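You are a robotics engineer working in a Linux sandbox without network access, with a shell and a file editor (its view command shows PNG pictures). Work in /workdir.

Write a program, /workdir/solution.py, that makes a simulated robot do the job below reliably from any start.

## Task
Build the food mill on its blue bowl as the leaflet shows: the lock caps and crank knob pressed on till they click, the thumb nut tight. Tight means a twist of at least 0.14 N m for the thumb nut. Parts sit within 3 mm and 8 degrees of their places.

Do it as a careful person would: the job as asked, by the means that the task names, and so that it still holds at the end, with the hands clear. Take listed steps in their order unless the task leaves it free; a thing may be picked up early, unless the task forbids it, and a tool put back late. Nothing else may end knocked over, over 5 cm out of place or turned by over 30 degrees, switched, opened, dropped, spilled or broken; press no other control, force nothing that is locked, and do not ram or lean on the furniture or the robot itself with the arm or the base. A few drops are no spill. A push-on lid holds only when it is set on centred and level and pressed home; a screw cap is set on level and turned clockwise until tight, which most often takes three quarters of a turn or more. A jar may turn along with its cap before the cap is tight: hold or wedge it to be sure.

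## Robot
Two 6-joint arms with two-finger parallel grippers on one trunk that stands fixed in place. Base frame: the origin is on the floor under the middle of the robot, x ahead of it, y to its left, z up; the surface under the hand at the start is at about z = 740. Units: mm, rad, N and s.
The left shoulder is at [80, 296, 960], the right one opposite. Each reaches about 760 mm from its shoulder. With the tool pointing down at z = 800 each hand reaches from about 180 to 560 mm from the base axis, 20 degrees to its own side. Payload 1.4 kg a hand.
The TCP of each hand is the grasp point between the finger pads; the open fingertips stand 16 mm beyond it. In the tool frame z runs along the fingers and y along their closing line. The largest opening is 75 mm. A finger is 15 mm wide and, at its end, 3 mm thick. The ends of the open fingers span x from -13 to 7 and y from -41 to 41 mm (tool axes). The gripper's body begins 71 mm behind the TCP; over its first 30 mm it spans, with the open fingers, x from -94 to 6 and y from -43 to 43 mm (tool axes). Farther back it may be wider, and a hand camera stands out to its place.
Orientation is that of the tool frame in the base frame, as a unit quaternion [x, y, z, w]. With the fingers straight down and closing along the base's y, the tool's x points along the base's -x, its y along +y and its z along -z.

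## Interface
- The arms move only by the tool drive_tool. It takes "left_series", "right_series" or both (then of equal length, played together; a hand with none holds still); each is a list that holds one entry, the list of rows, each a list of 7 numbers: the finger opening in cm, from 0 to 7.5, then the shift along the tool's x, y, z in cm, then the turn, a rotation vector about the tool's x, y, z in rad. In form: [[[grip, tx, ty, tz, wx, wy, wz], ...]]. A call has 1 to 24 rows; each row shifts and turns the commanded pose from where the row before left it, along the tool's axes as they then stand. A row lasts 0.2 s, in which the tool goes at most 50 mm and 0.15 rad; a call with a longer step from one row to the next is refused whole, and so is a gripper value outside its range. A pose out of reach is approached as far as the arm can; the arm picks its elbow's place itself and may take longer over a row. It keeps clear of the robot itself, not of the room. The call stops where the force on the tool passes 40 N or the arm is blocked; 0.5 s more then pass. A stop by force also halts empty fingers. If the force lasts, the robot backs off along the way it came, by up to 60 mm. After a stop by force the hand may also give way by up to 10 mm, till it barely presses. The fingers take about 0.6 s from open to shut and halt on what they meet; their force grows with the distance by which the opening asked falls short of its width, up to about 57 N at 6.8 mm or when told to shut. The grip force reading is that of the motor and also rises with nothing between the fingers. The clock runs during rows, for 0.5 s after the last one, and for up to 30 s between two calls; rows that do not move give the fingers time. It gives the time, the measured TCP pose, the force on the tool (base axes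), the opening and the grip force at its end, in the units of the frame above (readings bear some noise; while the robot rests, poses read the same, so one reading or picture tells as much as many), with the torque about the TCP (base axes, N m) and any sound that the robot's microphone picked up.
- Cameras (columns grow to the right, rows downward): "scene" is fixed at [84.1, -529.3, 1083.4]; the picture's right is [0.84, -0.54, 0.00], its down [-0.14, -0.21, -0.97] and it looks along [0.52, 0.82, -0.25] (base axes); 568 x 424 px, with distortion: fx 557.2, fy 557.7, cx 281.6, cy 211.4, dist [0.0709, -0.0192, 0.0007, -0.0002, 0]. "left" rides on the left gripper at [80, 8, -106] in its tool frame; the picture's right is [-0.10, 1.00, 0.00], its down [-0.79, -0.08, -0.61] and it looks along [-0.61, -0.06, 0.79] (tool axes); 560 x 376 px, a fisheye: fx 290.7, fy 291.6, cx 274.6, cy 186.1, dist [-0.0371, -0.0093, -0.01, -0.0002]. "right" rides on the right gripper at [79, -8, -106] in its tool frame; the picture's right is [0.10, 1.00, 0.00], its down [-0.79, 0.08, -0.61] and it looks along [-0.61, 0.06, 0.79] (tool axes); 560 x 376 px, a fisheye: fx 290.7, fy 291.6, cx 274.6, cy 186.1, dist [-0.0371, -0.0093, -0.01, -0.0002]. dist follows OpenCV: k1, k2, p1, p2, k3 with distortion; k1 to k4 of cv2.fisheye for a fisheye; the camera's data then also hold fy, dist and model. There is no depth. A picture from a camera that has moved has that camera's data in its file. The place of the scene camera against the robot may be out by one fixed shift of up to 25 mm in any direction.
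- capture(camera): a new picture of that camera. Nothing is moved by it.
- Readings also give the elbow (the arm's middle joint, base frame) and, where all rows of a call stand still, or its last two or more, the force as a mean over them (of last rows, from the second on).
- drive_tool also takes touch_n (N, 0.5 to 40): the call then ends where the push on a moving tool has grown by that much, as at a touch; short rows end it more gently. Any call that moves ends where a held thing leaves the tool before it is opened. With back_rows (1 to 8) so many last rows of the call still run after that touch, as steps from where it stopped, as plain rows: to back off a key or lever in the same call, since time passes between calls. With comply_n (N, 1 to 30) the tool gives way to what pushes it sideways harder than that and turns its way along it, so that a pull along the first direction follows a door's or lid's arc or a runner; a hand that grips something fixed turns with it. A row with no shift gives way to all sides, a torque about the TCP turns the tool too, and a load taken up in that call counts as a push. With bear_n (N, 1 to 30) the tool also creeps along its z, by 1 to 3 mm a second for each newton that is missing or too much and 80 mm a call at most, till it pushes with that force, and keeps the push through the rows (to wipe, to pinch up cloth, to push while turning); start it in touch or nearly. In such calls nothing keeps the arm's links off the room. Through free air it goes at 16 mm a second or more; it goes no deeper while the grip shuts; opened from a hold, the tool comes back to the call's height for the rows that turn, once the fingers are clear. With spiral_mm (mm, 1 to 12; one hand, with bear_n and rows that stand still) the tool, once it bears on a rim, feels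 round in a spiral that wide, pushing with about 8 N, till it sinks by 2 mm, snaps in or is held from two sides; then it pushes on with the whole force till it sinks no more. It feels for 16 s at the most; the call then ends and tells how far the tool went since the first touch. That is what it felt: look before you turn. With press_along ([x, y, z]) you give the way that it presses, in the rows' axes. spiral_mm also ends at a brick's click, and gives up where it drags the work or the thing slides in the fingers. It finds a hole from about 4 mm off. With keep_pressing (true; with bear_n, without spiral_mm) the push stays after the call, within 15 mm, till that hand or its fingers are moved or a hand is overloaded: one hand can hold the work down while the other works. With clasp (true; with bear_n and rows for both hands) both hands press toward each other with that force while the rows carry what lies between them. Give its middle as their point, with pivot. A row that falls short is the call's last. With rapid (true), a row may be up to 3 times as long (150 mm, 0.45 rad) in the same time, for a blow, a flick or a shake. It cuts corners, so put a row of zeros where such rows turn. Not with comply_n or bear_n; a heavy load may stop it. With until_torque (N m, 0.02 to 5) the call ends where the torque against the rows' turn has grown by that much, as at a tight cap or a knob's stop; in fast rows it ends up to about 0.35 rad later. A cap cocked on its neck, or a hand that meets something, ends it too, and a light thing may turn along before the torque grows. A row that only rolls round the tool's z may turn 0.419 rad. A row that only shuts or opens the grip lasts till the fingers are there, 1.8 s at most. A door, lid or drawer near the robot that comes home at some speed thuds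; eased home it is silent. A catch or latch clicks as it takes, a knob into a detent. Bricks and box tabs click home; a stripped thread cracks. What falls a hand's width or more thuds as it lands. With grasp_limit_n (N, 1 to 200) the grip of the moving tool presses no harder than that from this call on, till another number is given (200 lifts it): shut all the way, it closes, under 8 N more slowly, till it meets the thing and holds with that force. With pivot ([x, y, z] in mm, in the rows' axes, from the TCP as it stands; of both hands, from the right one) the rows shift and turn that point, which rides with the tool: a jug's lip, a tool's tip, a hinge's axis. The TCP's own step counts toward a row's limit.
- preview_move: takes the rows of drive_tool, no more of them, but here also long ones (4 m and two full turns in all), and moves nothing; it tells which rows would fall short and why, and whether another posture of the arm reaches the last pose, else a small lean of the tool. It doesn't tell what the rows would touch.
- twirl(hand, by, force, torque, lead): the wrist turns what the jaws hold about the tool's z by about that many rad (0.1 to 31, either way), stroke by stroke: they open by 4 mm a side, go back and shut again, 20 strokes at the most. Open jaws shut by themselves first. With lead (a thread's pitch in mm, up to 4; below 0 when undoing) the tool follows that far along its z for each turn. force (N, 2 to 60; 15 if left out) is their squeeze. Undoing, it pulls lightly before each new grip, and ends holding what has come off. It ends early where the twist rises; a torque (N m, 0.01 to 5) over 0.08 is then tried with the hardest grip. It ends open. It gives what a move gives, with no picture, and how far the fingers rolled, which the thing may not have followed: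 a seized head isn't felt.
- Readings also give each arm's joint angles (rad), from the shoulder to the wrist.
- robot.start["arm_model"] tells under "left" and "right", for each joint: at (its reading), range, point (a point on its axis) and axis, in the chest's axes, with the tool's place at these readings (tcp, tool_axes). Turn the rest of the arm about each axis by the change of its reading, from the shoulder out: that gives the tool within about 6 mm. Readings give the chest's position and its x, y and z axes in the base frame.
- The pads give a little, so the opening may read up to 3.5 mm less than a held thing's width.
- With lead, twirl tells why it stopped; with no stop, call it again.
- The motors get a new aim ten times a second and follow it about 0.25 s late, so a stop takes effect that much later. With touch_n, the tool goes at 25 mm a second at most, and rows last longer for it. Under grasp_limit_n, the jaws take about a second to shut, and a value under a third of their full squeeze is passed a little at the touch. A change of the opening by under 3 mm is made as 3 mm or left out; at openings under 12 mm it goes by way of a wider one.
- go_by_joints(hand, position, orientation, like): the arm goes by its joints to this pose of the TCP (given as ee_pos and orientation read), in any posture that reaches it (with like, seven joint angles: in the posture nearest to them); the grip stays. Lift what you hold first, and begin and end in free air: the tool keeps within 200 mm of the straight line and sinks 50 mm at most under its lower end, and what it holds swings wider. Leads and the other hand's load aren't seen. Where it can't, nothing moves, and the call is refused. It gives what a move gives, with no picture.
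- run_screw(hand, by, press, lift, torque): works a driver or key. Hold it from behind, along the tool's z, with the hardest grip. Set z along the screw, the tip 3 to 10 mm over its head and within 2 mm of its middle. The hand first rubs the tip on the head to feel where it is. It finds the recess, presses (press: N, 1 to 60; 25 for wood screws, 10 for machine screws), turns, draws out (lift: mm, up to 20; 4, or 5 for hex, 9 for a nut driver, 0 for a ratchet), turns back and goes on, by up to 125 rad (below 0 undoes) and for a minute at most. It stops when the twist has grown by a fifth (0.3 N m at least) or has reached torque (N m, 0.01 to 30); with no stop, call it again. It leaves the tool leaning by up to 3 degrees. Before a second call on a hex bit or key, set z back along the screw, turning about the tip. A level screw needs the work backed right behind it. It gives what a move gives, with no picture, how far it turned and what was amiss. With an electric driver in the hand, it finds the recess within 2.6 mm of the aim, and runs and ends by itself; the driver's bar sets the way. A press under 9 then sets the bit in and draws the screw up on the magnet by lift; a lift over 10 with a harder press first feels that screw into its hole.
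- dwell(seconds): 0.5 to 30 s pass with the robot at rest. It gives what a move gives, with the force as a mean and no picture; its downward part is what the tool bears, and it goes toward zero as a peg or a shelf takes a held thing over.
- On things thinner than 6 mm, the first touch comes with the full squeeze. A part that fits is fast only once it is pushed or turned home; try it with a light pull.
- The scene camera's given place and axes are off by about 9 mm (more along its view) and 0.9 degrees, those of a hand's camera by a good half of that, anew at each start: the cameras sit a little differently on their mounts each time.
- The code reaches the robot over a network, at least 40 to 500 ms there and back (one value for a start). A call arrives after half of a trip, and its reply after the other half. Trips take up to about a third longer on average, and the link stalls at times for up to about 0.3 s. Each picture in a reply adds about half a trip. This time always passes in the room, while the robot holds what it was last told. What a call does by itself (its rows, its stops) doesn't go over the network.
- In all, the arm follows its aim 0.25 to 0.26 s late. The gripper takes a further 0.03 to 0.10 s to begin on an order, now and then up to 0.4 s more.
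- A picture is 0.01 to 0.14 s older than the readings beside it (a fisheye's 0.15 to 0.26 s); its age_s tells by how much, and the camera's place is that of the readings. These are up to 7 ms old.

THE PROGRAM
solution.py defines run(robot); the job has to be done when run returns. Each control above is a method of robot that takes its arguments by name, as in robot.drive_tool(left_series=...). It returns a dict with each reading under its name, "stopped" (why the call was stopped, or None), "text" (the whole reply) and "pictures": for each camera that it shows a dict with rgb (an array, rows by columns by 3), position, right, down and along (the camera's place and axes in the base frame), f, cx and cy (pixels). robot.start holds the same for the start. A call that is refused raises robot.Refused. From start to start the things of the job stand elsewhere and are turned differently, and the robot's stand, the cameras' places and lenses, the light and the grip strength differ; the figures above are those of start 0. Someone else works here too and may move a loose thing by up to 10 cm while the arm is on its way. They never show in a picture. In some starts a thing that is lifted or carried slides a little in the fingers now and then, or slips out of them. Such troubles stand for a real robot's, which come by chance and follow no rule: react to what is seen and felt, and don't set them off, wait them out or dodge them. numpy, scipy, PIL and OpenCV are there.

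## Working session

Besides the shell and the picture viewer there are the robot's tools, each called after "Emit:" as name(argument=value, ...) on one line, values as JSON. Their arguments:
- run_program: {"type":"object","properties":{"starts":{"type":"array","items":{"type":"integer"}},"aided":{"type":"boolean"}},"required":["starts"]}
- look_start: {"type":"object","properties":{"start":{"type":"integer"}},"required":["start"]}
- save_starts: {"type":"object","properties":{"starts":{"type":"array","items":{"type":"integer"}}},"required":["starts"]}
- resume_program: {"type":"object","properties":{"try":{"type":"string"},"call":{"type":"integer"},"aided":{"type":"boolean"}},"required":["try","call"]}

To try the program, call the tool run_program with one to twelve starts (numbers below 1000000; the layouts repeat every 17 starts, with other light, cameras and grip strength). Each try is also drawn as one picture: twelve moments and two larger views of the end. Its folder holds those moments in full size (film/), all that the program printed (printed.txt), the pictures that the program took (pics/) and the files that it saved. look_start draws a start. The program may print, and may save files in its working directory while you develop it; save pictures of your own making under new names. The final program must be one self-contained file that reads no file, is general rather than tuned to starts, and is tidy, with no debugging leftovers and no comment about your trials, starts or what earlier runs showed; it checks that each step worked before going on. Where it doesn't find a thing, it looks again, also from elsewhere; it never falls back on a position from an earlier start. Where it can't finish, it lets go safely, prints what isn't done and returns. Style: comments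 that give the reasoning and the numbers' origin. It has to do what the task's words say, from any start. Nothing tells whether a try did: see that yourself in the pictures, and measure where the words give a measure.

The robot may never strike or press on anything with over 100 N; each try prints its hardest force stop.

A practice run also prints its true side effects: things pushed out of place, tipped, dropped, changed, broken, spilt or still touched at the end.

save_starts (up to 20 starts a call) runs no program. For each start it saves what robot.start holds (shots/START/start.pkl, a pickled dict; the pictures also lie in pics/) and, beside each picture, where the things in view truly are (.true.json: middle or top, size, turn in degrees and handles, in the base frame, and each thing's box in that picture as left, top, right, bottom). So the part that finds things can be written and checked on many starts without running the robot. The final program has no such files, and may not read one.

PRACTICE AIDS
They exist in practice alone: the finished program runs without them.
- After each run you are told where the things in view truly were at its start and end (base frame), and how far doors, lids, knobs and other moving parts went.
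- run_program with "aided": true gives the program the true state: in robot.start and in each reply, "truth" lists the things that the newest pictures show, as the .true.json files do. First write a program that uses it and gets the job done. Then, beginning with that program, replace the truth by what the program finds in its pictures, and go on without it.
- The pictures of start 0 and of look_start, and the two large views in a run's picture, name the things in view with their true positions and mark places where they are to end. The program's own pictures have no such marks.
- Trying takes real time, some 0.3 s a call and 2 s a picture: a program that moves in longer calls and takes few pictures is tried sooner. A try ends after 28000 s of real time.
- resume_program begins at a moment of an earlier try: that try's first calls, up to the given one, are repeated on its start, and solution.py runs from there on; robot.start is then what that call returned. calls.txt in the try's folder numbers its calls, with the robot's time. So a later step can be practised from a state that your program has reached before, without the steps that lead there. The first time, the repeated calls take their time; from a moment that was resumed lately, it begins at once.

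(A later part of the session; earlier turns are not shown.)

Emit:
run_program(starts=[82,83,84,85,86,87,88,89,90,91,92,93], aided=true)

```text
start 82: the program ran to its end; ended at 1910 s after 1477 calls; force stops 0; side effects: none; picture: runs/041_start82/film.png
truly, at the start (base frame, mm): mill bowl middle [514.0, 123.0, 771.0], turned -111.0 degrees; mill hopper middle [554.0, 319.0, 786.0], turned -75.0 degrees; sieve disc middle [642.0, -178.0, 754.0], turned 57.0 degrees; mill rotor middle [539.0, -51.0, 790.0], turned -51.0 degrees; rotor spring middle [385.0, 60.0, 750.0], turned -27.0 degrees; spring collar middle [295.0, 62.0, 745.0], turned -55.0 degrees; mill bridge middle [415.0, -156.0, 745.0], turned 93.0 degrees; mill crank middle [350.0, 153.0, 753.0], turned -4.0 degrees; lock cap middle [433.0, -44.0, 748.0], turned 73.0 degrees; lock cap middle [463.0, -251.0, 748.0], turned -43.0 degrees; thumb nut middle [440.0, 237.0, 751.0], turned -65.0 degrees; crank knob middle [299.0, 276.0, 751.0], turned 119.0 degrees; red tin lid middle [324.0, -306.0, 746.0], turned -91.0 degrees; annatto tin middle [409.0, -307.0, 764.0], turned -91.0 degrees; orange tin lid middle [322.0, -386.0, 746.0], turned -91.0 degrees; thyme tin middle [407.0, -387.0, 764.0], turned -91.0 degrees
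truly, at the end (base frame, mm): mill bowl middle [516.0, 122.0, 771.0], turned -111.0 degrees; mill hopper middle [515.0, 122.0, 830.0], turned -36.0 degrees; sieve disc middle [515.0, 123.0, 801.0], turned 125.0 degrees; mill rotor middle [516.0, 123.0, 840.0], turned -151.0 degrees; rotor spring middle [516.0, 122.0, 834.0], turned -132.0 degrees; spring collar middle [516.0, 123.0, 849.0], turned -150.0 degrees; mill bridge middle [515.0, 122.0, 860.0], turned 144.0 degrees; mill crank middle [496.0, 110.0, 881.0], turned -150.0 degrees; lock cap middle [455.0, 164.0, 873.0], turned 100.0 degrees; lock cap middle [574.0, 79.0, 873.0], turned 26.0 degrees; thumb nut middle [516.0, 123.0, 890.0], turned 152.0 degrees; crank knob middle [475.0, 98.0, 890.0], turned 164.0 degrees; orange tin lid middle [322.0, -386.0, 746.0], turned -91.0 degrees; green tin lid middle [321.0, -466.0, 746.0], turned -91.0 degrees; thyme tin middle [407.0, -387.0, 764.0], turned -91.0 degrees; chili tin middle [406.0, -467.0, 764.0], turned -91.0 degrees
The food mill is built.

start 83: the program ran to its end; ended at 2344 s after 1700 calls; force stops 0; side effects: none; picture: runs/041_start83/film.png
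truly, at the start (base frame, mm): mill bowl middle [481.0, 92.0, 771.0], turned -96.0 degrees; mill hopper middle [573.0, 342.0, 786.0], turned 44.0 degrees; sieve disc middle [317.0, -215.0, 754.0], turned 116.0 degrees; mill rotor middle [550.0, -85.0, 790.0], turned -43.0 degrees; rotor spring middle [387.0, -29.0, 750.0], turned 116.0 degrees; spring collar middle [296.0, 334.0, 745.0], turned -30.0 degrees; mill bridge middle [485.0, -134.0, 745.0], turned -35.0 degrees; mill crank middle [399.0, 300.0, 753.0], turned 122.0 degrees; lock cap middle [290.0, 17.0, 748.0], turned 168.0 degrees; lock cap middle [283.0, 124.0, 748.0], turned 7.0 degrees; thumb nut middle [244.0, -102.0, 751.0], turned 38.0 degrees; crank knob middle [331.0, -71.0, 751.0], turned -13.0 degrees; annatto tin middle [373.0, -343.0, 764.0], turned -91.0 degrees; red tin lid middle [288.0, -341.0, 746.0], turned -91.0 degrees; thyme tin middle [372.0, -423.0, 764.0], turned -91.0 degrees; orange tin lid middle [287.0, -421.0, 746.0], turned -91.0 degrees
truly, at the end (base frame, mm): mill bowl middle [480.0, 92.0, 771.0], turned -97.0 degrees; mill hopper middle [481.0, 92.0, 830.0], turned -12.0 degrees; sieve disc middle [481.0, 90.0, 801.0], turned 151.0 degrees; mill rotor middle [482.0, 90.0, 840.0], turned -33.0 degrees; rotor spring middle [483.0, 90.0, 834.0], turned 146.0 degrees; spring collar middle [482.0, 90.0, 849.0], turned -127.0 degrees; mill bridge middle [482.0, 91.0, 860.0], turned -12.0 degrees; mill crank middle [463.0, 104.0, 881.0], turned 144.0 degrees; lock cap middle [410.0, 107.0, 873.0], turned -164.0 degrees; lock cap middle [553.0, 76.0, 873.0], turned 28.0 degrees; thumb nut middle [482.0, 90.0, 890.0], turned 100.0 degrees; crank knob middle [443.0, 118.0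, 890.0], turned -149.0 degrees; thyme tin middle [372.0, -423.0, 764.0], turned -91.0 degrees; orange tin lid middle [287.0, -421.0, 746.0], turned -91.0 degrees; annatto tin middle [373.0, -343.0, 764.0], turned -91.0 degrees; red tin lid middle [288.0, -341.0, 746.0], turned -91.0 degrees
Setback: the knob is not where it was seen.
Setback: the crank stays -6 degrees askew on the shaft.
The food mill is built.

start 84: the program did not end by itself; ended at 803 s after 897 calls; force stops 0; side effects: mill nut is still touched; picture: runs/041_start84/film.png
truly, at the start (base frame, mm): mill bowl middle [515.0, 191.0, 771.0], turned -112.0 degrees; mill hopper middle [461.0, 423.0, 786.0], turned -58.0 degrees; sieve disc middle [449.0, -2.0, 754.0], turned 161.0 degrees; mill rotor middle [584.0, 15.0, 790.0], turned -47.0 degrees; rotor spring middle [340.0, 28.0, 750.0], turned -4.0 degrees; spring collar middle [348.0, 214.0, 745.0], turned -105.0 degrees; mill bridge middle [329.0, -112.0, 745.0], turned -147.0 degrees; mill crank middle [371.0, 128.0, 753.0], turned 162.0 degrees; lock cap middle [360.0, 64.0, 748.0], turned -82.0 degrees; lock cap middle [311.0, -3.0, 748.0], turned -27.0 degrees; thumb nut middle [561.0, -130.0, 751.0], turned 154.0 degrees; crank knob middle [325.0, 279.0, 751.0], turned 156.0 degrees; red tin lid middle [324.0, -235.0, 746.0], turned -91.0 degrees; annatto tin middle [409.0, -237.0, 764.0], turned -91.0 degrees; orange tin lid middle [322.0, -315.0, 746.0], turned -91.0 degrees; thyme tin middle [407.0, -317.0, 764.0], turned -91.0 degrees
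truly, at the end (base frame, mm): mill bowl middle [515.0, 191.0, 771.0], turned -112.0 degrees; mill hopper middle [516.0, 190.0, 830.0], turned -31.0 degrees; sieve disc middle [517.0, 190.0, 801.0], turned -180.0 degrees; mill rotor middle [517.0, 190.0, 840.0], turned -37.0 degrees; rotor spring middle [517.0, 190.0, 834.0], turned 20.0 degrees; spring collar middle [517.0, 191.0, 849.0], turned -112.0 degrees; mill bridge middle [517.0, 190.0, 860.0], turned -31.0 degrees; mill crank middle [497.0, 204.0, 880.0], turned 146.0 degrees; lock cap middle [454.0, 228.0, 873.0], turned -55.0 degrees; lock cap middle [579.0, 152.0, 873.0], turned 0.0 degrees; thumb nut middle [517.0, 190.0, 895.0], turned 12.0 degrees; crank knob middle [325.0, 279.0, 751.0], turned 156.0 degrees; green tin lid middle [321.0, -395.0, 746.0], turned -91.0 degrees; chili tin middle [406.0, -397.0, 764.0], turned -91.0 degrees; orange tin lid middle [322.0, -315.0, 746.0], turned -91.0 degrees; thyme tin middle [407.0, -317.0, 764.0], turned -91.0 degrees

start 85: the program ran to its end; ended at 1696 s after 1451 calls; force stops 0; side effects: none; picture: runs/041_start85/film.png
truly, at the start (base frame, mm): mill bowl middle [525.0, 252.0, 771.0], turned -91.0 degrees; mill hopper middle [553.0, 457.0, 786.0], turned -79.0 degrees; sieve disc middle [614.0, -77.0, 754.0], turned -123.0 degrees; mill rotor middle [570.0, 109.0, 790.0], turned -51.0 degrees; rotor spring middle [348.0, 419.0, 750.0], turned 7.0 degrees; spring collar middle [342.0, 238.0, 745.0], turned -31.0 degrees; mill bridge middle [449.0, -15.0, 745.0], turned 49.0 degrees; mill crank middle [382.0, 536.0, 753.0], turned 162.0 degrees; lock cap middle [413.0, 94.0, 748.0], turned 126.0 degrees;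 lock cap middle [384.0, 294.0, 748.0], turned 119.0 degrees; thumb nut middle [409.0, 190.0, 751.0], turned 179.0 degrees; crank knob middle [300.0, 105.0, 751.0], turned -149.0 degrees; red tin lid middle [324.0, -165.0, 746.0], turned -91.0 degrees; annatto tin middle [409.0, -166.0, 764.0], turned -91.0 degrees; orange tin lid middle [322.0, -245.0, 746.0], turned -91.0 degrees; thyme tin middle [407.0, -246.0, 764.0], turned -91.0 degrees
truly, at the end (base frame, mm): mill bowl middle [526.0, 253.0, 771.0], turned -92.0 degrees; mill hopper middle [525.0, 252.0, 830.0], turned -169.0 degrees; sieve disc middle [526.0, 251.0, 801.0], turned -60.0 degrees; mill rotor middle [527.0, 251.0, 840.0], turned -128.0 degrees; mill bridge middle [526.0, 252.0, 860.0], turned 11.0 degrees; mill crank middle [520.0, 274.0, 881.0], turned 105.0 degrees; lock cap middle [454.0, 239.0, 873.0], turned 157.0 degrees; lock cap middle [597.0, 266.0, 873.0], turned 99.0 degrees; thumb nut middle [527.0, 251.0, 890.0], turned 57.0 degrees; crank knob middle [514.0, 298.0, 890.0], turned -159.0 degrees; green tin lid middle [321.0, -324.0, 746.0], turned -91.0 degrees; chili tin middle [406.0, -326.0, 764.0], turned -91.0 degrees; spacer tube middle [318.0, -544.0, 765.0], turned -91.0 degrees; basil tin middle [403.0, -546.0, 766.0], turned -91.0 degrees; orange tin lid middle [322.0, -245.0, 746.0], turned -91.0 degrees; thyme tin middle [407.0, -246.0, 764.0], turned -91.0 degrees
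Setback: the knob is not where it was seen.
The food mill is built.

start 86: the program ran to its end; ended at 1620 s after 1395 calls; force stops 0; side effects: none; picture: runs/041_start86/film.png
truly, at the start (base frame, mm): mill bowl middle [517.0, 151.0, 771.0], turned -95.0 degrees; mill hopper middle [565.0, 402.0, 786.0], turned 151.0 degrees; sieve disc middle [661.0, -114.0, 754.0], turned 120.0 degrees; mill rotor middle [565.0, -28.0, 790.0], turned -34.0 degrees; rotor spring middle [371.0, 309.0, 750.0], turned 60.0 degrees; spring collar middle [420.0, 287.0, 745.0], turned -24.0 degrees; mill bridge middle [427.0, -142.0, 745.0], turned 49.0 degrees; mill crank middle [360.0, 448.0, 753.0], turned -118.0 degrees; lock cap middle [476.0, 21.0, 748.0], turned 60.0 degrees; lock cap middle [336.0, 255.0, 748.0], turned 20.0 degrees; thumb nut middle [386.0, -106.0, 751.0], turned -135.0 degrees; crank knob middle [358.0, 53.0, 751.0], turned 75.0 degrees; green tin lid middle [356.0, -431.0, 746.0], turned -91.0 degrees; orange tin lid middle [358.0, -351.0, 746.0], turned -91.0 degrees; chili tin middle [441.0, -432.0, 764.0], turned -91.0 degrees; thyme tin middle [443.0, -352.0, 764.0], turned -91.0 degrees
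truly, at the end (base frame, mm): mill bowl middle [518.0, 151.0, 771.0], turned -97.0 degrees; mill hopper middle [518.0, 152.0, 830.0], turned 146.0 degrees; sieve disc middle [519.0, 153.0, 801.0], turned -157.0 degrees; mill rotor middle [519.0, 153.0, 840.0], turned 102.0 degrees; rotor spring middle [520.0, 153.0, 834.0], turned 137.0 degrees; spring collar middle [520.0, 153.0, 849.0], turned 53.0 degrees; mill bridge middle [519.0, 152.0, 860.0], turned -34.0 degrees; mill crank middle [502.0, 137.0, 881.0], turned -139.0 degrees; lock cap middle [458.0, 193.0, 873.0], turned 84.0 degrees; lock cap middle [578.0, 111.0, 873.0], turned 17.0 degrees; thumb nut middle [519.0, 153.0, 890.0], turned 7.0 degrees; crank knob middle [483.0, 121.0, 890.0], turned 143.0 degrees; green tin lid middle [356.0, -431.0, 746.0], turned -91.0 degrees; orange tin lid middle [358.0, -351.0, 746.0], turned -91.0 degrees; chili tin middle [441.0, -432.0, 764.0], turned -91.0 degrees; thyme tin middle [443.0, -352.0, 764.0], turned -91.0 degrees
Setback: the rotor is not where it was seen.
The food mill is built.

start 87: the simulator could not run this start; take another

start 88: the program ran to its end; ended at 2439 s after 1673 calls; force stops 0; side effects: none; picture: runs/041_start88/film.png
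truly, at the start (base frame, mm): mill bowl middle [527.0, 228.0, 771.0], turned 48.0 degrees; mill hopper middle [628.0, 386.0, 786.0], turned -13.0 degrees; sieve disc middle [715.0, -166.0, 754.0], turned -44.0 degrees; mill rotor middle [639.0, -33.0, 790.0], turned -86.0 degrees; rotor spring middle [440.0, 148.0, 750.0], turned 22.0 degrees; spring collar middle [395.0, 298.0, 745.0], turned -112.0 degrees; mill bridge middle [444.0, -101.0, 745.0], turned 52.0 degrees; mill crank middle [435.0, 378.0, 753.0], turned 120.0 degrees; lock cap middle [442.0, -175.0, 748.0], turned -172.0 degrees; lock cap middle [425.0, 200.0, 748.0], turned -131.0 degrees; thumb nut middle [456.0, 59.0, 751.0], turned -114.0 degrees; crank knob middle [536.0, -6.0, 751.0], turned -46.0 degrees; green tin lid middle [427.0, -431.0, 746.0], turned -91.0 degrees; orange tin lid middle [428.0, -351.0, 746.0], turned -91.0 degrees; red tin lid middle [430.0, -271.0, 746.0], turned -91.0 degrees; chili tin middle [512.0, -432.0, 764.0], turned -91.0 degrees
truly, at the end (base frame, mm): mill bowl middle [624.0, 214.0, 771.0], turned 43.0 degrees; mill hopper middle [625.0, 215.0, 830.0], turned -26.0 degrees; sieve disc middle [624.0, 214.0, 801.0], turned -15.0 degrees; mill rotor middle [624.0, 215.0, 840.0], turned 149.0 degrees; rotor spring middle [624.0, 215.0, 834.0], turned -114.0 degrees; mill bridge middle [624.0, 214.0, 860.0], turned 154.0 degrees; mill crank middle [603.0, 203.0, 881.0], turned -152.0 degrees; lock cap middle [690.0, 183.0, 873.0], turned -123.0 degrees; lock cap middle [559.0, 247.0, 873.0], turned -127.0 degrees; thumb nut middle [624.0, 215.0, 890.0], turned 122.0 degrees; crank knob middle [582.0, 191.0, 890.0], turned 135.0 degrees; green tin lid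 middle [427.0, -431.0, 746.0], turned -91.0 degrees; orange tin lid middle [428.0, -351.0, 746.0], turned -91.0 degrees; red tin lid middle [430.0, -271.0, 746.0], turned -91.0 degrees; chili tin middle [512.0, -432.0, 764.0], turned -91.0 degrees; thyme tin middle [513.0, -352.0, 764.0], turned -91.0 degrees
Setback: the right arm was stopped: stopped in row 4 (right hand): the held thing left the tool; the commanded pose is now the measured one.
Setback: the crank is not seen on the mill.
Setback: the crank is not seen on the mill.
The food mill is built.

start 89: the simulator could not run this start; take another

start 90: the program ran to its end; ended at 1676 s after 1444 calls; force stops 0; side effects: none; picture: runs/041_start90/film.png
truly, at the start (base frame, mm): mill bowl middle [539.0, 165.0, 771.0], turned -91.0 degrees; mill hopper middle [480.0, 399.0, 786.0], turned -154.0 degrees; sieve disc middle [656.0, -142.0, 754.0], turned 159.0 degrees; mill rotor middle [609.0, 1.0, 790.0], turned -47.0 degrees; rotor spring middle [398.0, 203.0, 750.0], turned 82.0 degrees; spring collar middle [324.0, 353.0, 745.0], turned 41.0 degrees; mill bridge middle [451.0, -49.0, 745.0], turned -106.0 degrees; mill crank middle [350.0, 283.0, 753.0], turned 42.0 degrees; lock cap middle [365.0, 111.0, 748.0], turned -169.0 degrees; lock cap middle [348.0, -31.0, 748.0], turned -107.0 degrees; thumb nut middle [357.0, -118.0, 751.0], turned -101.0 degrees; crank knob middle [334.0, 78.0, 751.0], turned 105.0 degrees; red tin lid middle [359.0, -271.0, 746.0], turned -91.0 degrees; annatto tin middle [444.0, -272.0, 764.0], turned -91.0 degrees; orange tin lid middle [358.0, -351.0, 746.0], turned -91.0 degrees; thyme tin middle [443.0, -352.0, 764.0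], turned -91.0 degrees
truly, at the end (base frame, mm): mill bowl middle [540.0, 163.0, 771.0], turned -92.0 degrees; mill hopper middle [540.0, 164.0, 830.0], turned 164.0 degrees; sieve disc middle [541.0, 165.0, 801.0], turned -151.0 degrees; mill rotor middle [541.0, 164.0, 840.0], turned 163.0 degrees; rotor spring middle [541.0, 164.0, 834.0], turned -71.0 degrees; mill bridge middle [540.0, 164.0, 860.0], turned -16.0 degrees; mill crank middle [522.0, 149.0, 881.0], turned -141.0 degrees; lock cap middle [470.0, 185.0, 873.0], turned 174.0 degrees; lock cap middle [610.0, 143.0, 873.0], turned -82.0 degrees; thumb nut middle [541.0, 164.0, 890.0], turned 142.0 degrees; crank knob middle [503.0, 133.0, 890.0], turned 172.0 degrees; green tin lid middle [356.0, -431.0, 746.0], turned -91.0 degrees; orange tin lid middle [358.0, -351.0, 746.0], turned -91.0 degrees; chili tin middle [441.0, -432.0, 764.0], turned -91.0 degrees; thyme tin middle [443.0, -352.0, 764.0], turned -91.0 degrees; red tin lid middle [359.0, -271.0, 746.0], turned -91.0 degrees
The food mill is built.

start 91: the program ran to its end; ended at 2002 s after 1531 calls; force stops 0; side effects: none; picture: runs/041_start91/film.png
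truly, at the start (base frame, mm): mill bowl middle [533.0, 149.0, 771.0], turned -98.0 degrees; mill hopper middle [609.0, 393.0, 786.0], turned 26.0 degrees; sieve disc middle [615.0, -153.0, 754.0], turned 49.0 degrees; mill rotor middle [632.0, -22.0, 790.0], turned -49.0 degrees; rotor spring middle [451.0, 306.0, 750.0], turned 145.0 degrees; spring collar middle [372.0, 106.0, 745.0], turned -70.0 degrees; mill bridge middle [461.0, -33.0, 745.0], turned -93.0 degrees; mill crank middle [381.0, 242.0, 753.0], turned 179.0 degrees; lock cap middle [486.0, -138.0, 748.0], turned 135.0 degrees; lock cap middle [516.0, -162.0, 748.0], turned -57.0 degrees; thumb nut middle [490.0, -200.0, 751.0], turned -153.0 degrees; crank knob middle [372.0, 38.0, 751.0], turned -60.0 degrees; red tin lid middle [359.0, -271.0, 746.0], turned -91.0 degrees; annatto tin middle [444.0, -272.0, 764.0], turned -91.0 degrees; orange tin lid middle [358.0, -351.0, 746.0], turned -91.0 degrees; thyme tin middle [443.0, -352.0, 764.0], turned -91.0 degrees
truly, at the end (base frame, mm): mill bowl middle [535.0, 149.0, 771.0], turned -99.0 degrees; mill hopper middle [535.0, 150.0, 830.0], turned -8.0 degrees; sieve disc middle [536.0, 150.0, 801.0], turned 93.0 degrees; mill rotor middle [536.0, 151.0, 840.0], turned -81.0 degrees; mill bridge middle [535.0, 150.0, 860.0], turned 172.0 degrees; mill crank middle [513.0, 159.0, 881.0], turned 160.0 degrees; lock cap middle [463.0, 160.0, 873.0], turned 154.0 degrees; lock cap middle [607.0, 140.0, 873.0], turned -34.0 degrees; thumb nut middle [536.0, 151.0, 890.0], turned -153.0 degrees; crank knob middle [490.0, 167.0, 890.0], turned 170.0 degrees; green tin lid middle [356.0, -431.0, 746.0], turned -91.0 degrees; orange tin lid middle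 [358.0, -351.0, 746.0], turned -91.0 degrees; chili tin middle [441.0, -432.0, 764.0], turned -91.0 degrees; thyme tin middle [443.0, -352.0, 764.0], turned -91.0 degrees; red tin lid middle [359.0, -271.0, 746.0], turned -91.0 degrees; annatto tin middle [444.0, -272.0, 764.0], turned -91.0 degrees
Setback: the knob is not where it was seen.
Setback: the mill can't be made out.
Setback: the knob is not where it was seen.
The food mill is built.

start 92: the simulator could not run this start; take another

start 93: the program ran to its end; ended at 1882 s after 1508 calls; force stops 0; side effects: none; picture: runs/041_start93/film.png
truly, at the start (base frame, mm): mill bowl middle [514.0, 116.0, 771.0], turned -92.0 degrees; mill hopper middle [561.0, 349.0, 786.0], turned -138.0 degrees; sieve disc middle [570.0, -169.0, 754.0], turned 142.0 degrees; mill rotor middle [564.0, -33.0, 790.0], turned -40.0 degrees; rotor spring middle [423.0, -223.0, 750.0], turned 115.0 degrees; spring collar middle [301.0, -192.0, 745.0], turned 59.0 degrees; mill bridge middle [399.0, -77.0, 745.0], turned 37.0 degrees; mill crank middle [345.0, 335.0, 753.0], turned -126.0 degrees; lock cap middle [474.0, 242.0, 748.0], turned -11.0 degrees; lock cap middle [305.0, 142.0, 748.0], turned -88.0 degrees; thumb nut middle [343.0, 16.0, 751.0], turned 59.0 degrees; crank knob middle [387.0, 216.0, 751.0], turned -70.0 degrees; red tin lid middle [324.0, -306.0, 746.0], turned -91.0 degrees; annatto tin middle [409.0, -307.0, 764.0], turned -91.0 degrees; orange tin lid middle [322.0, -386.0, 746.0], turned -91.0 degrees; thyme tin middle [407.0, -387.0, 764.0], turned -91.0 degrees
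truly, at the end (base frame, mm): mill bowl middle [515.0, 116.0, 771.0], turned -93.0 degrees; mill hopper middle [515.0, 116.0, 830.0], turned 170.0 degrees; sieve disc middle [516.0, 116.0, 801.0], turned -174.0 degrees; mill rotor middle [517.0, 115.0, 840.0], turned -43.0 degrees; mill bridge middle [516.0, 116.0, 860.0], turned -10.0 degrees; mill crank middle [500.0, 131.0, 881.0], turned 135.0 degrees; lock cap middle [444.0, 129.0, 873.0], turned -36.0 degrees; lock cap middle [587.0, 103.0, 873.0], turned -71.0 degrees; thumb nut middle [517.0, 115.0, 890.0], turned 86.0 degrees; crank knob middle [483.0, 149.0, 890.0], turned -161.0 degrees; orange tin lid middle [322.0, -386.0, 746.0], turned -91.0 degrees; green tin lid middle [321.0, -466.0, 746.0], turned -91.0 degrees; thyme tin middle [407.0, -387.0, 764.0], turned -91.0 degrees; chili tin middle [406.0, -467.0, 764.0], turned -91.0 degrees; red tin lid middle [324.0, -306.0, 746.0], turned -91.0 degrees; annatto tin middle [409.0, -307.0, 764.0], turned -91.0 degrees
Setback: the crank stays -8 degrees askew on the shaft.
The food mill is built.
```

```bash
cd /workdir; ls runs | grep 041; ls runs/041_start84 | head -30; tail -5 runs/041_start84/printed.txt; tail -4 runs/041_start84/calls.txt | cut -c1-300; tail -8 runs/041_start84/trace.txt | cut -c1-220; df -h /workdir /tmp | cat; free -m; ps aux --sort=-rss | head -5 | cut -c1-160; du -sh runs
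```

```text
041_start82
041_start83
041_start84
041_start85
041_start86
041_start87
041_start88
041_start89
041_start90
041_start91
041_start92
041_start93
calls.txt
ck_10_602.pkl
ck_1_23.pkl
ck_2_95.pkl
ck_3_149.pkl
ck_4_202.pkl
ck_5_288.pkl
ck_6_364.pkl
ck_7_432.pkl
ck_8_502.pkl
ck_9_560.pkl
ck_screw.pkl
film
film.png
ov
pics
printed.txt
solution.py
trace.txt
894 797.1 s drive_tool
895 798.3 s drive_tool
896 799.9 s drive_tool
897 802.7 s drive_tool
[646]   widest 70
[649]   look l bow:0.00! hop:0.76 bri:0.83 nut:0.85
[649]   nut over rotor 94.3 true z [885.0, 907.0] nut-rot 149 rot -33 crank 147 (0) bowl -112 hopper est [513.1 193.6 830.2] y149 t0.2 z784.1 true [516 190 830] y-31 t0 z784
[662]   stroke 6 [0.06 0.05 0.03 0.04 0.03 0.12] F [-1.7, 0.4, 6.0]
[679]   stroke 6 [0.04 0.06 0.05 0.05 0.07 0.08] F [-1.2, 0.0, 6.4]
[682]   look l bow:0.00! hop:0.74 bri:0.82 nut:0.92
[682]   nut over rotor 93.7 true z [884.0, 906.0] nut-rot -127 rot -36 crank 146 (2) bowl -112 hopper est [513.  193.3 830.2] y149 t0.2 z784.1 true [516 190 830] y-31 t0 z784
[695]   stroke 6 [0.04 0.05 0.05 0.05 0.04 0.05] F [-3.8, 0.2, 6.2]
Filesystem      Size  Used Avail Use% Mounted on
/dev/vda        252G   30G   53G  36% /
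/dev/vda        252G   30G   53G  36% /
               total        used        free      shared  buff/cache   available
Mem:            3984         389        3579          13         280        3595
Swap:              0           0           0
USER       PID %CPU %MEM    VSZ   RSS TTY      STAT START   TIME COMMAND
root         1  0.7  0.3  66552 14624 ?        S<Ll 06:03   5:35 /process_api --firecracker-init --addr 0.0.0.0:2024 --max-ws-buffer-size 32768 --block-local-co
agent    32624  0.0  0.1   7112  4228 ?        R    18:29   0:00 ps aux --sort=-rss
agent    32626  0.0  0.0   7696  3396 ?        S    18:29   0:00 cut -c1-160
27G	runs
```

```bash
cd /workdir; cat dev/debug.py dev/debug2.py dev/full.py; cat show.sh
```

```text
import pickle, time
np.set_printoptions(precision=2, suppress=True, linewidth=200)
TRUE={'mill bowl':'bowl','mill hopper':'hopper','sieve disc':'disc','mill rotor':'rotor','rotor spring':'spring','spring collar':'collar','mill bridge':'bridge','lock cap':'cap','mill crank':'crank','thumb nut':'nut','crank knob':'knob'}
def true_pose(t):
    T=frame(rot_z(t['yaw']*DEG),[t['centre'][0],t['centre'][1],TABLE]); n=TRUE[t['name']]
    if n=='crank': T=T@shift(-22)
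    if n=='knob': T=T@frame(rot_z(math.pi))@frame(rot_y(math.pi/2),[-15.75,0,11])
    return T
class Recorder:
    def __init__(s,robot): s.robot=robot; s.start=robot.start; s.log=[]; s.previews=[]; s.Refused=robot.Refused; s.truth={}; s.count=0; s.note(robot.start)
    def note(s,r):
        s.newest=r.get('truth',getattr(s,'newest',[]))
        for t in r.get('truth',[]): s.truth[(t['name'],tuple(t['centre']))]=t
    def __getattr__(s,name):
        def f(**kw):
            r=getattr(s.robot,name)(**kw); s.count+=1
            if name=='preview_move':
                s.previews.append(r['text'])
                return r
            s.log.append((name,kw,r)); s.note(r); return r
        return f
    def save(s): pickle.dump(dict(start=s.start,log=s.log,previews=s.previews),open('log.pkl','wb'))
def overlay(view,fits,k=2):
    im=cv2.resize(np.uint8(255*(view.rgb[:,:,::-1]/255)**0.75),None,fx=k,fy=k,interpolation=cv2.INTER_CUBIC)
    for th,f in fits.items():
        if len(f.X)==0: continue
        uv=view.pixel(apply(f.pose,f.X)); col=(0,255,0) if getattr(f,'good',True) else (0,0,255)
        for p in uv: cv2.circle(im,tuple(np.int32(((p+.5)*k-.5)*8)),6,col,-1,cv2.LINE_AA,3)
        cv2.putText(im,'%.2f'%f.match,tuple(np.int32(uv.min(0)*k)),0,.4,(255,0,0))
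    return im
def sheet(ims,n,fn='v/a.png'):
    ims=list(ims)
    while len(ims)%n: ims.append(ims[0]*0)
    cv2.imwrite(fn,np.vstack([np.hstack(ims[i:i+n]) for i in range(0,len(ims),n)]))
def init_truth(cell,truths,noise=0):
    free=list(cell.parts)
    for t in truths:
        if t['name'] not in TRUE: continue
        p=next((p for p in free if p.name==TRUE[t['name']]),None)
        if p is None: continue
        free.remove(p); T=true_pose(t)
        cell.belief.put(p,None,T,np.full(6,1e-3)); cell.belief.loosen(p,spreads((2,2,.15),(.1,.1,2)),shift(*T[:3,3]))
def replay(run):
    """cell with a fake robot, and the run's views"""
    L=pickle.load(open(f'/workdir/runs/{run}/log.pkl','rb'))
    class R: start=L['start']
    cell=Cell(R); V=[]; T={}
    for t in L['start'].get('truth',[]): T[(t['name'],tuple(t['centre']))]=t
    for i,(n,k,r) in enumerate(L['log']):
        for t in r.get('truth',[]): T[(t['name'],tuple(t['centre']))]=t
        if n=='capture':
            R.capture=lambda **kw:r; v=getattr(cell,k['camera']).photograph(); v.truth=r.get('truth'); v.index=i; V.append(v)
        else:
            for h in cell.hands: h.take_in(r)
    return cell,V,list(T.values())
import os,sys,types
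def film(cell):
    """keeps an overlay of every look"""
    if hasattr(Cell,'_m'): return
    Cell._m=Cell.measure; os.makedirs('ov',exist_ok=True)
    def measure(self,view,things):
        fits=Cell._m(self,view,things); n=len(self.robot.log)
        cv2.imwrite('ov/%04d_%s.jpg'%(n,view.hand.side),overlay(view,fits),[1,92]); return fits
    Cell.measure=measure
def tell(cell,*names):
    for p in cell.parts:
        if p.name in names:
            c=apply(p.pose,p.shape.middle); ts=[t for t in cell.robot.newest if TRUE.get(t['name'])==p.name]
            t=min(ts,key=lambda t:norm(t['centre']-c)) if ts else None
            print('   [%d]'%len(cell.robot.log),p.name,'est',c,'yaw %.1f tilt %.1f foot %.1f'%(yaw_of(p.pose)/DEG,tilt_of(p.pose)/DEG,p.pose[2,3]),'| true',t and (t['centre'],t['yaw'],t['tilt'],t['foot_top_z']))
def dump_cell(cell):
    ix=lambda n: None if n is None else cell.belief.nodes.index(n)
    d=dict(P=cell.belief.P,start=cell.robot.start0,n=cell.robot.base+cell.robot.count,nodes=[],clutter=[(c.spread,c.height,T) for c,T in cell.clutter],wall=cell.wall)
    for n in cell.belief.nodes:
        if isinstance(n,Hand): d['nodes'].append(dict(errors=n.errors,slack_at=n.slack_at,aim=n.aim,grip=n.grip,load=ix(n.load),state=(n.state.read,n.state.q,n.state.opening)))
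        else: d['nodes'].append(dict(local=n.local,parent=ix(n.parent),known=n.known))
    return d
def checkpoint(cell,name):
    d=dump_cell(cell); pickle.dump(d,open('ck_%s.pkl'%name,'wb')); print('CHECKPOINT',name,'call',d['n'])
def begin(robot,ck=None):
    rec=Recorder(robot); rec.start0=robot.start; rec.base=0
    if ck:
        d=pickle.load(open(ck,'rb')); rec.start=rec.start0=d['start']; rec.base=d['n']
    cell=Cell(rec); film(cell)
    if ck:
        cell.belief.P=d['P']; N=cell.belief.nodes; cell.wall=d['wall']; cell.clutter=[(Shape(rod(r,0,h)),T) for r,h,T in d['clutter']]
        for n,e in zip(N,d['nodes']):
            for k,v in e.items():
                if k in('load','parent'): v=None if v is None else N[v]
                if k=='state': v=Reading(*v)
                setattr(n,k,v)
    return cell
def aided_survey(cell):
    Porter(cell).park(cell.right)
    for hand,sg in zip(cell.hands,(1,-1)):
        for x,y,g in ((380,330,75),(560,330,35),(520,100,75),(360,100,35)) if sg>0 else ((380,-150,75),(580,-120,35),(520,60,75),(380,60,35)):
            cell.go_see(hand,np.array([x,y,TABLE]),300,(12 if x>450 else -5)*DEG,g)
            cell.views=getattr(cell,'views',[])+[hand.photograph()]
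        Porter(cell).park(hand)
    init_truth(cell,list(cell.robot.truth.values()))
    for v in cell.views:
        cell.measure_fingers(v); eye=v.hand.camera.pose_at(v.states)
        th=[p for p in cell.parts if p.known and angle_between(p.pose[:3,3]-eye[:3,3],eye[:3,2])<50*DEG and norm(p.pose[:3,3]-eye[:3,3])<420]
        th.sort(key=lambda p:-p.shape.radius/norm(p.pose[:3,3]-eye[:3,3])); cell.measure(v,th)
    for t in cell.robot.truth.values():
        if t['name'] not in TRUE and 'leaflet' not in t['name']: cell.clutter.append((Shape(rod(max(t['size'][:2])/2,0,t['size'][2])),shift(*t['centre'][:2],TABLE)))
    cell.wall=max(p.pose[1,3]+p.shape.spread for p in cell.parts)+45

def extra(r):
    import re
    return [l for l in r['text'].split('\n') if not re.match(r'(left_|right_|chest|clock|left joints|right joints|stops so far)',l)] or ''
def lower(P,hand,goal,heights,wait=2,**kw):
    part=hand.load
    for h in heights:
        T=P.tool_for(hand,raised(goal(),h))
        r=hand.drive(hand.keeping_lag(hand.straight(T,4)),wait,**kw)
        print('  lower',h,'at',apply(inv(goal()),part.pose[:3,3]),'F',hand.force,'lag',hand.chain.pose(hand.aim)[:3,3]-hand.state.read[:3,3],extra(r))
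    return apply(inv(goal()),part.pose[:3,3])[2]
def spiral(hand,goal,force=8,mm=4):
    r=hand.drive([],2,bear_n=force,spiral_mm=mm,press_along=(hand.pose[:3,:3].T@-UP).tolist())
    print('  spiral at',apply(inv(goal()),hand.load.pose[:3,3]),'F',hand.force,r['clock'],extra(r))
    return apply(inv(goal()),hand.load.pose[:3,3])[2]
def watch(cell,point,things,dist=200,pitch=62):
    cell.go_see(cell.right,point,dist,pitch*DEG,75); cell.look(cell.right,things)
import functools, inspect
class Stop(Exception): pass
def nm(x):
    if isinstance(x,Thing): return x.name
    if isinstance(x,Hand): return x.side[0]
    if isinstance(x,(float,np.floating)): return '%.2f'%x
    if isinstance(x,(int,str,bool,np.bool_)) or x is None: return str(x)
    if isinstance(x,(list,tuple)) and len(x)<10: return '['+','.join(nm(y) for y in x)+']'
    return '.'
def say(*a): print('[%d]'%len(REC.log),*a,file=LOG); LOG.flush()
def hook(cls,name,after=None,before=None):
    f=getattr(cls,name)
    @functools.wraps(f)
    def g(self,*a,**k):
        if before: before(self,*a,**k)
        r=f(self,*a,**k)
        if after: after(self,r,*a,**k)
        return r
    setattr(cls,name,g)
def truth_of(name,near=None):
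    ts=[t for t in REC.newest if TRUE.get(t['name'])==name]
    return None if not ts else ts[0] if near is None else min(ts,key=lambda t:norm(t['centre']-near))
def tr(p):
    t=truth_of(p.name,p.middle)
    return '%s est %s y%.0f t%.1f z%.1f'%(p.name,p.middle.round(1),yaw_of(p.pose)/DEG,tilt_of(p.pose)/DEG,p.pose[2,3])+(' true %s y%.0f t%d z%.0f'%(np.int32(t['centre']),t['yaw'],t['tilt'],t['foot_top_z'][0]) if t else '')
def dump(b):
    c=b.cell; N=c.belief.nodes; ix=lambda n:None if n is None else N.index(n)
    d=dict(P=c.belief.P,start=REC.start0,n=REC.base+REC.count,nodes=[],clutter=[vars(x) for x,_ in c.clutter],cell={k:v for k,v in vars(c).items() if isinstance(v,(int,float,np.floating))},
           tints={h.side:t for h,t in b.finder.table_tints.items()},done=[ix(p) for p in b.done],shaken=b.shaken)
    for n in N:
        e={k:v for k,v in vars(n).items() if k not in('belief','chain','cell','cache','camera','shape','hold')}
        for k in('load','parent'):
            if k in e: e[k]=ix(e[k])
        if 'state' in e: e['state']=(n.state.read,n.state.q,n.state.opening)
        d['nodes'].append(e)
    return d
def mark(b,name):
    d=dump(b); pickle.dump(d,open('ck_%s.pkl'%name,'wb')); say('CHECKPOINT',name,'call',d['n'],'cpu %.0f'%time.process_time(),'clock',[r.get('clock') for n,k,r in REC.log if 'clock' in r][-1:])
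def restore(b,d):
    c=b.cell; N=c.belief.nodes; c.belief.P=d['P']; vars(c).update(d['cell']); c.clutter=[]
    for v in d['clutter']:
        x=Clutter.__new__(Clutter); vars(x).update(v); c.clutter.append((x,np.eye(4)))
    b.finder.table_tints={getattr(c,s):t for s,t in d['tints'].items()}; b.done=[N[i] for i in d['done']]; b.done+=[p for p in c.parts[:1] if p not in b.done]; b.shaken=d.get('shaken',False)
    for n,e in zip(N,d['nodes']):
        for k,v in e.items():
            if k in('load','parent'): v=None if v is None else N[v]
            if k=='state': v=Reading(*v)
            setattr(n,k,v)
    for p in b.done[1:]:
        if p.seat is None: p.seat=p.local.copy()
    c.clicked=False
def instrument():
    os.makedirs('ov',exist_ok=True)
    def looked(s,v,hand,things=()):
        cv2.imwrite('ov/%04d_%s.jpg'%(len(REC.log),hand.side),overlay(v,v.fits),[1,90])
        say('  look',hand.side[0],' '.join('%s:%.2f%s'%(p.name[:3],f.match,'' if f.good else '!') for p,f in v.fits.items()))
    hook(Cell,'look',looked)
    def called(s,r,control,**k):
        if control=='preview_move': return
        e=[l for l in (extra(r) or []) if l and not l.startswith(('picture','left:','right:','left camera','right camera'))] if control!='capture' else []
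        if e: say('  !!',str(e)[:400])
    hook(Cell,'call',called)
    hook(Finder,'survey',lambda s,r:say('survey front %.0f wall %.0f missing'%(s.cell.front,s.cell.wall),[p.name for p in s.cell.parts if not p.known]))
    hook(Finder,'search',None,lambda s,p,*a,**k:say('SEARCH',p.name))
    hook(Finder,'find',lambda s,r,p,*a,**k:s.cell.clutter and say(' find',r,tr(p)))
    hook(Porter,'pick',lambda s,r,h,p,hold,*a:say(' picked',h.side,'open',h.state.opening,'slid',(twist_of(hold.tool@p.local)/spreads(1,1)).round(1)),
         lambda s,h,p,hold,*a:say(' pick',h.side,'pitch %.0f'%(math.acos(-hold.at(p.pose)[2,2])/DEG),tr(p)))
    hook(Porter,'hover',lambda s,r,h,pose,w:say('  hover miss',(h.load.pose[:3,3]-pose[:3,3]).round(1),'F',h.force))
    hook(Cell,'admit_surprise',lambda s,r,h,t,mm:say('  SURPRISE',h.side[0],t.name))
    hook(Builder,'look_twice',lambda s,r,p:(lambda c:say('  seen at',(p.pose[:3,3]-c.pose[:3,3]).round(1) if p.name not in('cap','knob') else (inv(c.pose)@p.pose)[:3,3].round(1),'tilt %.1f'%(tilt_of(p.pose)/DEG),'play %.2f'%(s.hand.errors[24]/DEG)))(s.carrier(p)))
    hook(Porter,'lower',lambda s,r,h,pose:say(' lower',h.load.name,'-> %.1f'%r,'at',(h.load.pose[:3,3]-pose[:3,3]).round(1),'F',h.force))
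    hook(Builder,'press',lambda s,r,*a:say(' pressed',s.cell.clicked,[x[2].get('left_mean force') for x in REC.log[-4:]]))
    hook(Builder,'check_seat',lambda s,r,p:say(' left',tr(p),'|',tr(s.cell.part('hopper'))))
    hook(Porter,'feel',lambda s,r,h,pose:say(' feel',h.load.name,'-> %.1f'%r,'at',(h.load.pose[:3,3]-pose[:3,3]).round(1),'F',h.force))
    def crankinfo(s,r):
        y=lambda n:(truth_of(n) or {}).get('yaw',np.nan); c=s.cell
        say(' crank askew %.1f (true %.0f)'%(r/DEG,wrap(y('crank')-y('rotor'),60)),'crank %.0f/%.0f rotor %.0f/%.0f'%(yaw_of(c.part('crank').pose)/DEG,y('crank'),yaw_of(c.part('rotor').pose)/DEG,y('rotor')),'sd %.1f'%(math.sqrt(c.belief.spread(c.part('rotor'),c.part('crank'))[5,5])/DEG),'nut-rot %.0f'%wrap(y('nut')-y('rotor'),360))
    hook(Builder,'find_crank',crankinfo)
    hook(Builder,'find_mill',lambda s,r:say(' mill',tr(s.cell.part('hopper' if len(s.done)>1 else 'bowl'))))
    hook(Builder,'press_top',None,lambda s,p:say(' PRESS TOP'))
    hook(Cell,'take',None,lambda s,h,share,path,*a:share<0.8 and say(' tight way',h.side,'%.2f'%share))
    hook(Screwing,'tighten',None,lambda s,lo,hi,f:(say(' friction %.3f pitch %.0f'%(f,math.acos(-s.hold[2,2])/DEG)),mark(s.builder,'tighten')))
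    hook(Screwing,'widest',lambda s,r,side:say('  widest %.0f'%(r/DEG)))
    Setback.__init__=lambda s,t:(Exception.__init__(s,t),say('SETBACK',t) if not 'turn is out' in t else 0)[0]
    hook(Builder,'withdraw',None,lambda s,h,blind:say('WITHDRAW',h.side,nm(h.load),blind))
    hook(Builder,'mount',None,lambda s,p:(say('==',p.name),mark(s,'%d_%d'%(s.cell.parts.index(p),len(REC.log)))))
    hook(Screwing,'run',None,lambda s:mark(s.builder,'screw'))
    hook(Screwing,'stroke',lambda s,r,to,push,*a:say('  stroke',push,np.array(r),'F',REC.log[-4][2]['left_wrist_force']))
    def nutinfo(s,r):
        y=lambda n:(truth_of(n) or {}).get('yaw',np.nan)
        say('  nut over rotor %.1f'%s.nut.local[2,3],'true z',(truth_of('nut') or {}).get('foot_top_z'),'nut-rot %.0f rot %.0f crank %.0f (%.0f) bowl %.0f'%(wrap(y('nut')-y('rotor'),360),y('rotor'),y('crank'),wrap(y('crank')-y('rotor'),60),y('bowl')),tr(s.cell.part('hopper')))
    hook(Screwing,'measure',nutinfo)
def start(robot,ck=None):
    global REC,LOG
    REC=Recorder(robot); REC.start0=robot.start; REC.base=0; LOG=open('trace.txt','w')
    if ck:
        d=pickle.load(open(ck,'rb')); REC.start=REC.start0=d['start']; REC.base=d['n']
    instrument(); b=Builder(REC)
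    if ck: restore(b,d)
    return b
def finish():
    for n,k,r in REC.log:
        if n!='capture': r.pop('pictures',None)
    REC.save()
def run(robot):
    global ATTEMPTS
    ATTEMPTS=4
    b=start(robot)
    try: b.build()
    except Exception as e:
        import traceback; traceback.print_exc(file=LOG); print('FAILED',repr(e))
    finally: mark(b,'end'); finish()
#!/bin/bash
# condensed trace
grep -vE "  look|hover miss|seen at|CHECKPOINT" /workdir/runs/$1/trace.txt | sed -E 's/hopper est.*true/hop/; s/true z//' | cut -c1-${2:-170}
```

```bash
cd /workdir; for s in 82 83 84 85 86 87 88 89 90 91 92 93; do echo $s $(ls runs/041_start$s | wc -l) $(stat -c %y runs/041_start$s/solution.py 2>/dev/null | cut -c12-19) $(stat -c %y runs/041_start$s/trace.txt 2>/dev/null | cut -c12-19) $(wc -l < runs/041_start$s/trace.txt 2>/dev/null) $(du -sh runs/041_start$s | cut -f1) $(ls -la runs/041_start$s/log.pkl 2>/dev/null | awk '{print $5/1e6}'); done 2>&1; ls runs/041_start87; dmesg 2>&1 | tail -5 | cut -c1-200
```

```text
82 23 17:21:56 18:13:44 411 437M 248.11
83 25 17:21:45 18:16:24 449 492M 280.653
84 19 17:21:34 17:35:54 291 166M
85 24 17:22:01 18:09:18 423 413M 227.776
86 24 17:21:47 18:09:19 400 402M 216.24
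87 17 17:21:34 17:57:14 331 164M
88 26 17:22:00 18:21:40 497 487M 252.439
89 20 17:21:46 17:57:50 381 313M 150.577
90 23 17:21:46 18:10:26 415 414M 212.677
91 26 17:21:59 18:14:35 486 450M 229.209
92 18 17:21:32 17:57:48 347 177M
93 24 17:21:34 18:11:31 416 415M 225.949
ck_10_593.pkl
ck_1_20.pkl
ck_2_94.pkl
ck_3_175.pkl
ck_4_235.pkl
ck_5_310.pkl
ck_6_361.pkl
ck_7_442.pkl
ck_8_500.pkl
ck_9_549.pkl
ck_screw.pkl
ck_tighten.pkl
ov
pics
printed.txt
solution.py
trace.txt
bash: line 213: dmesg: command not found
```

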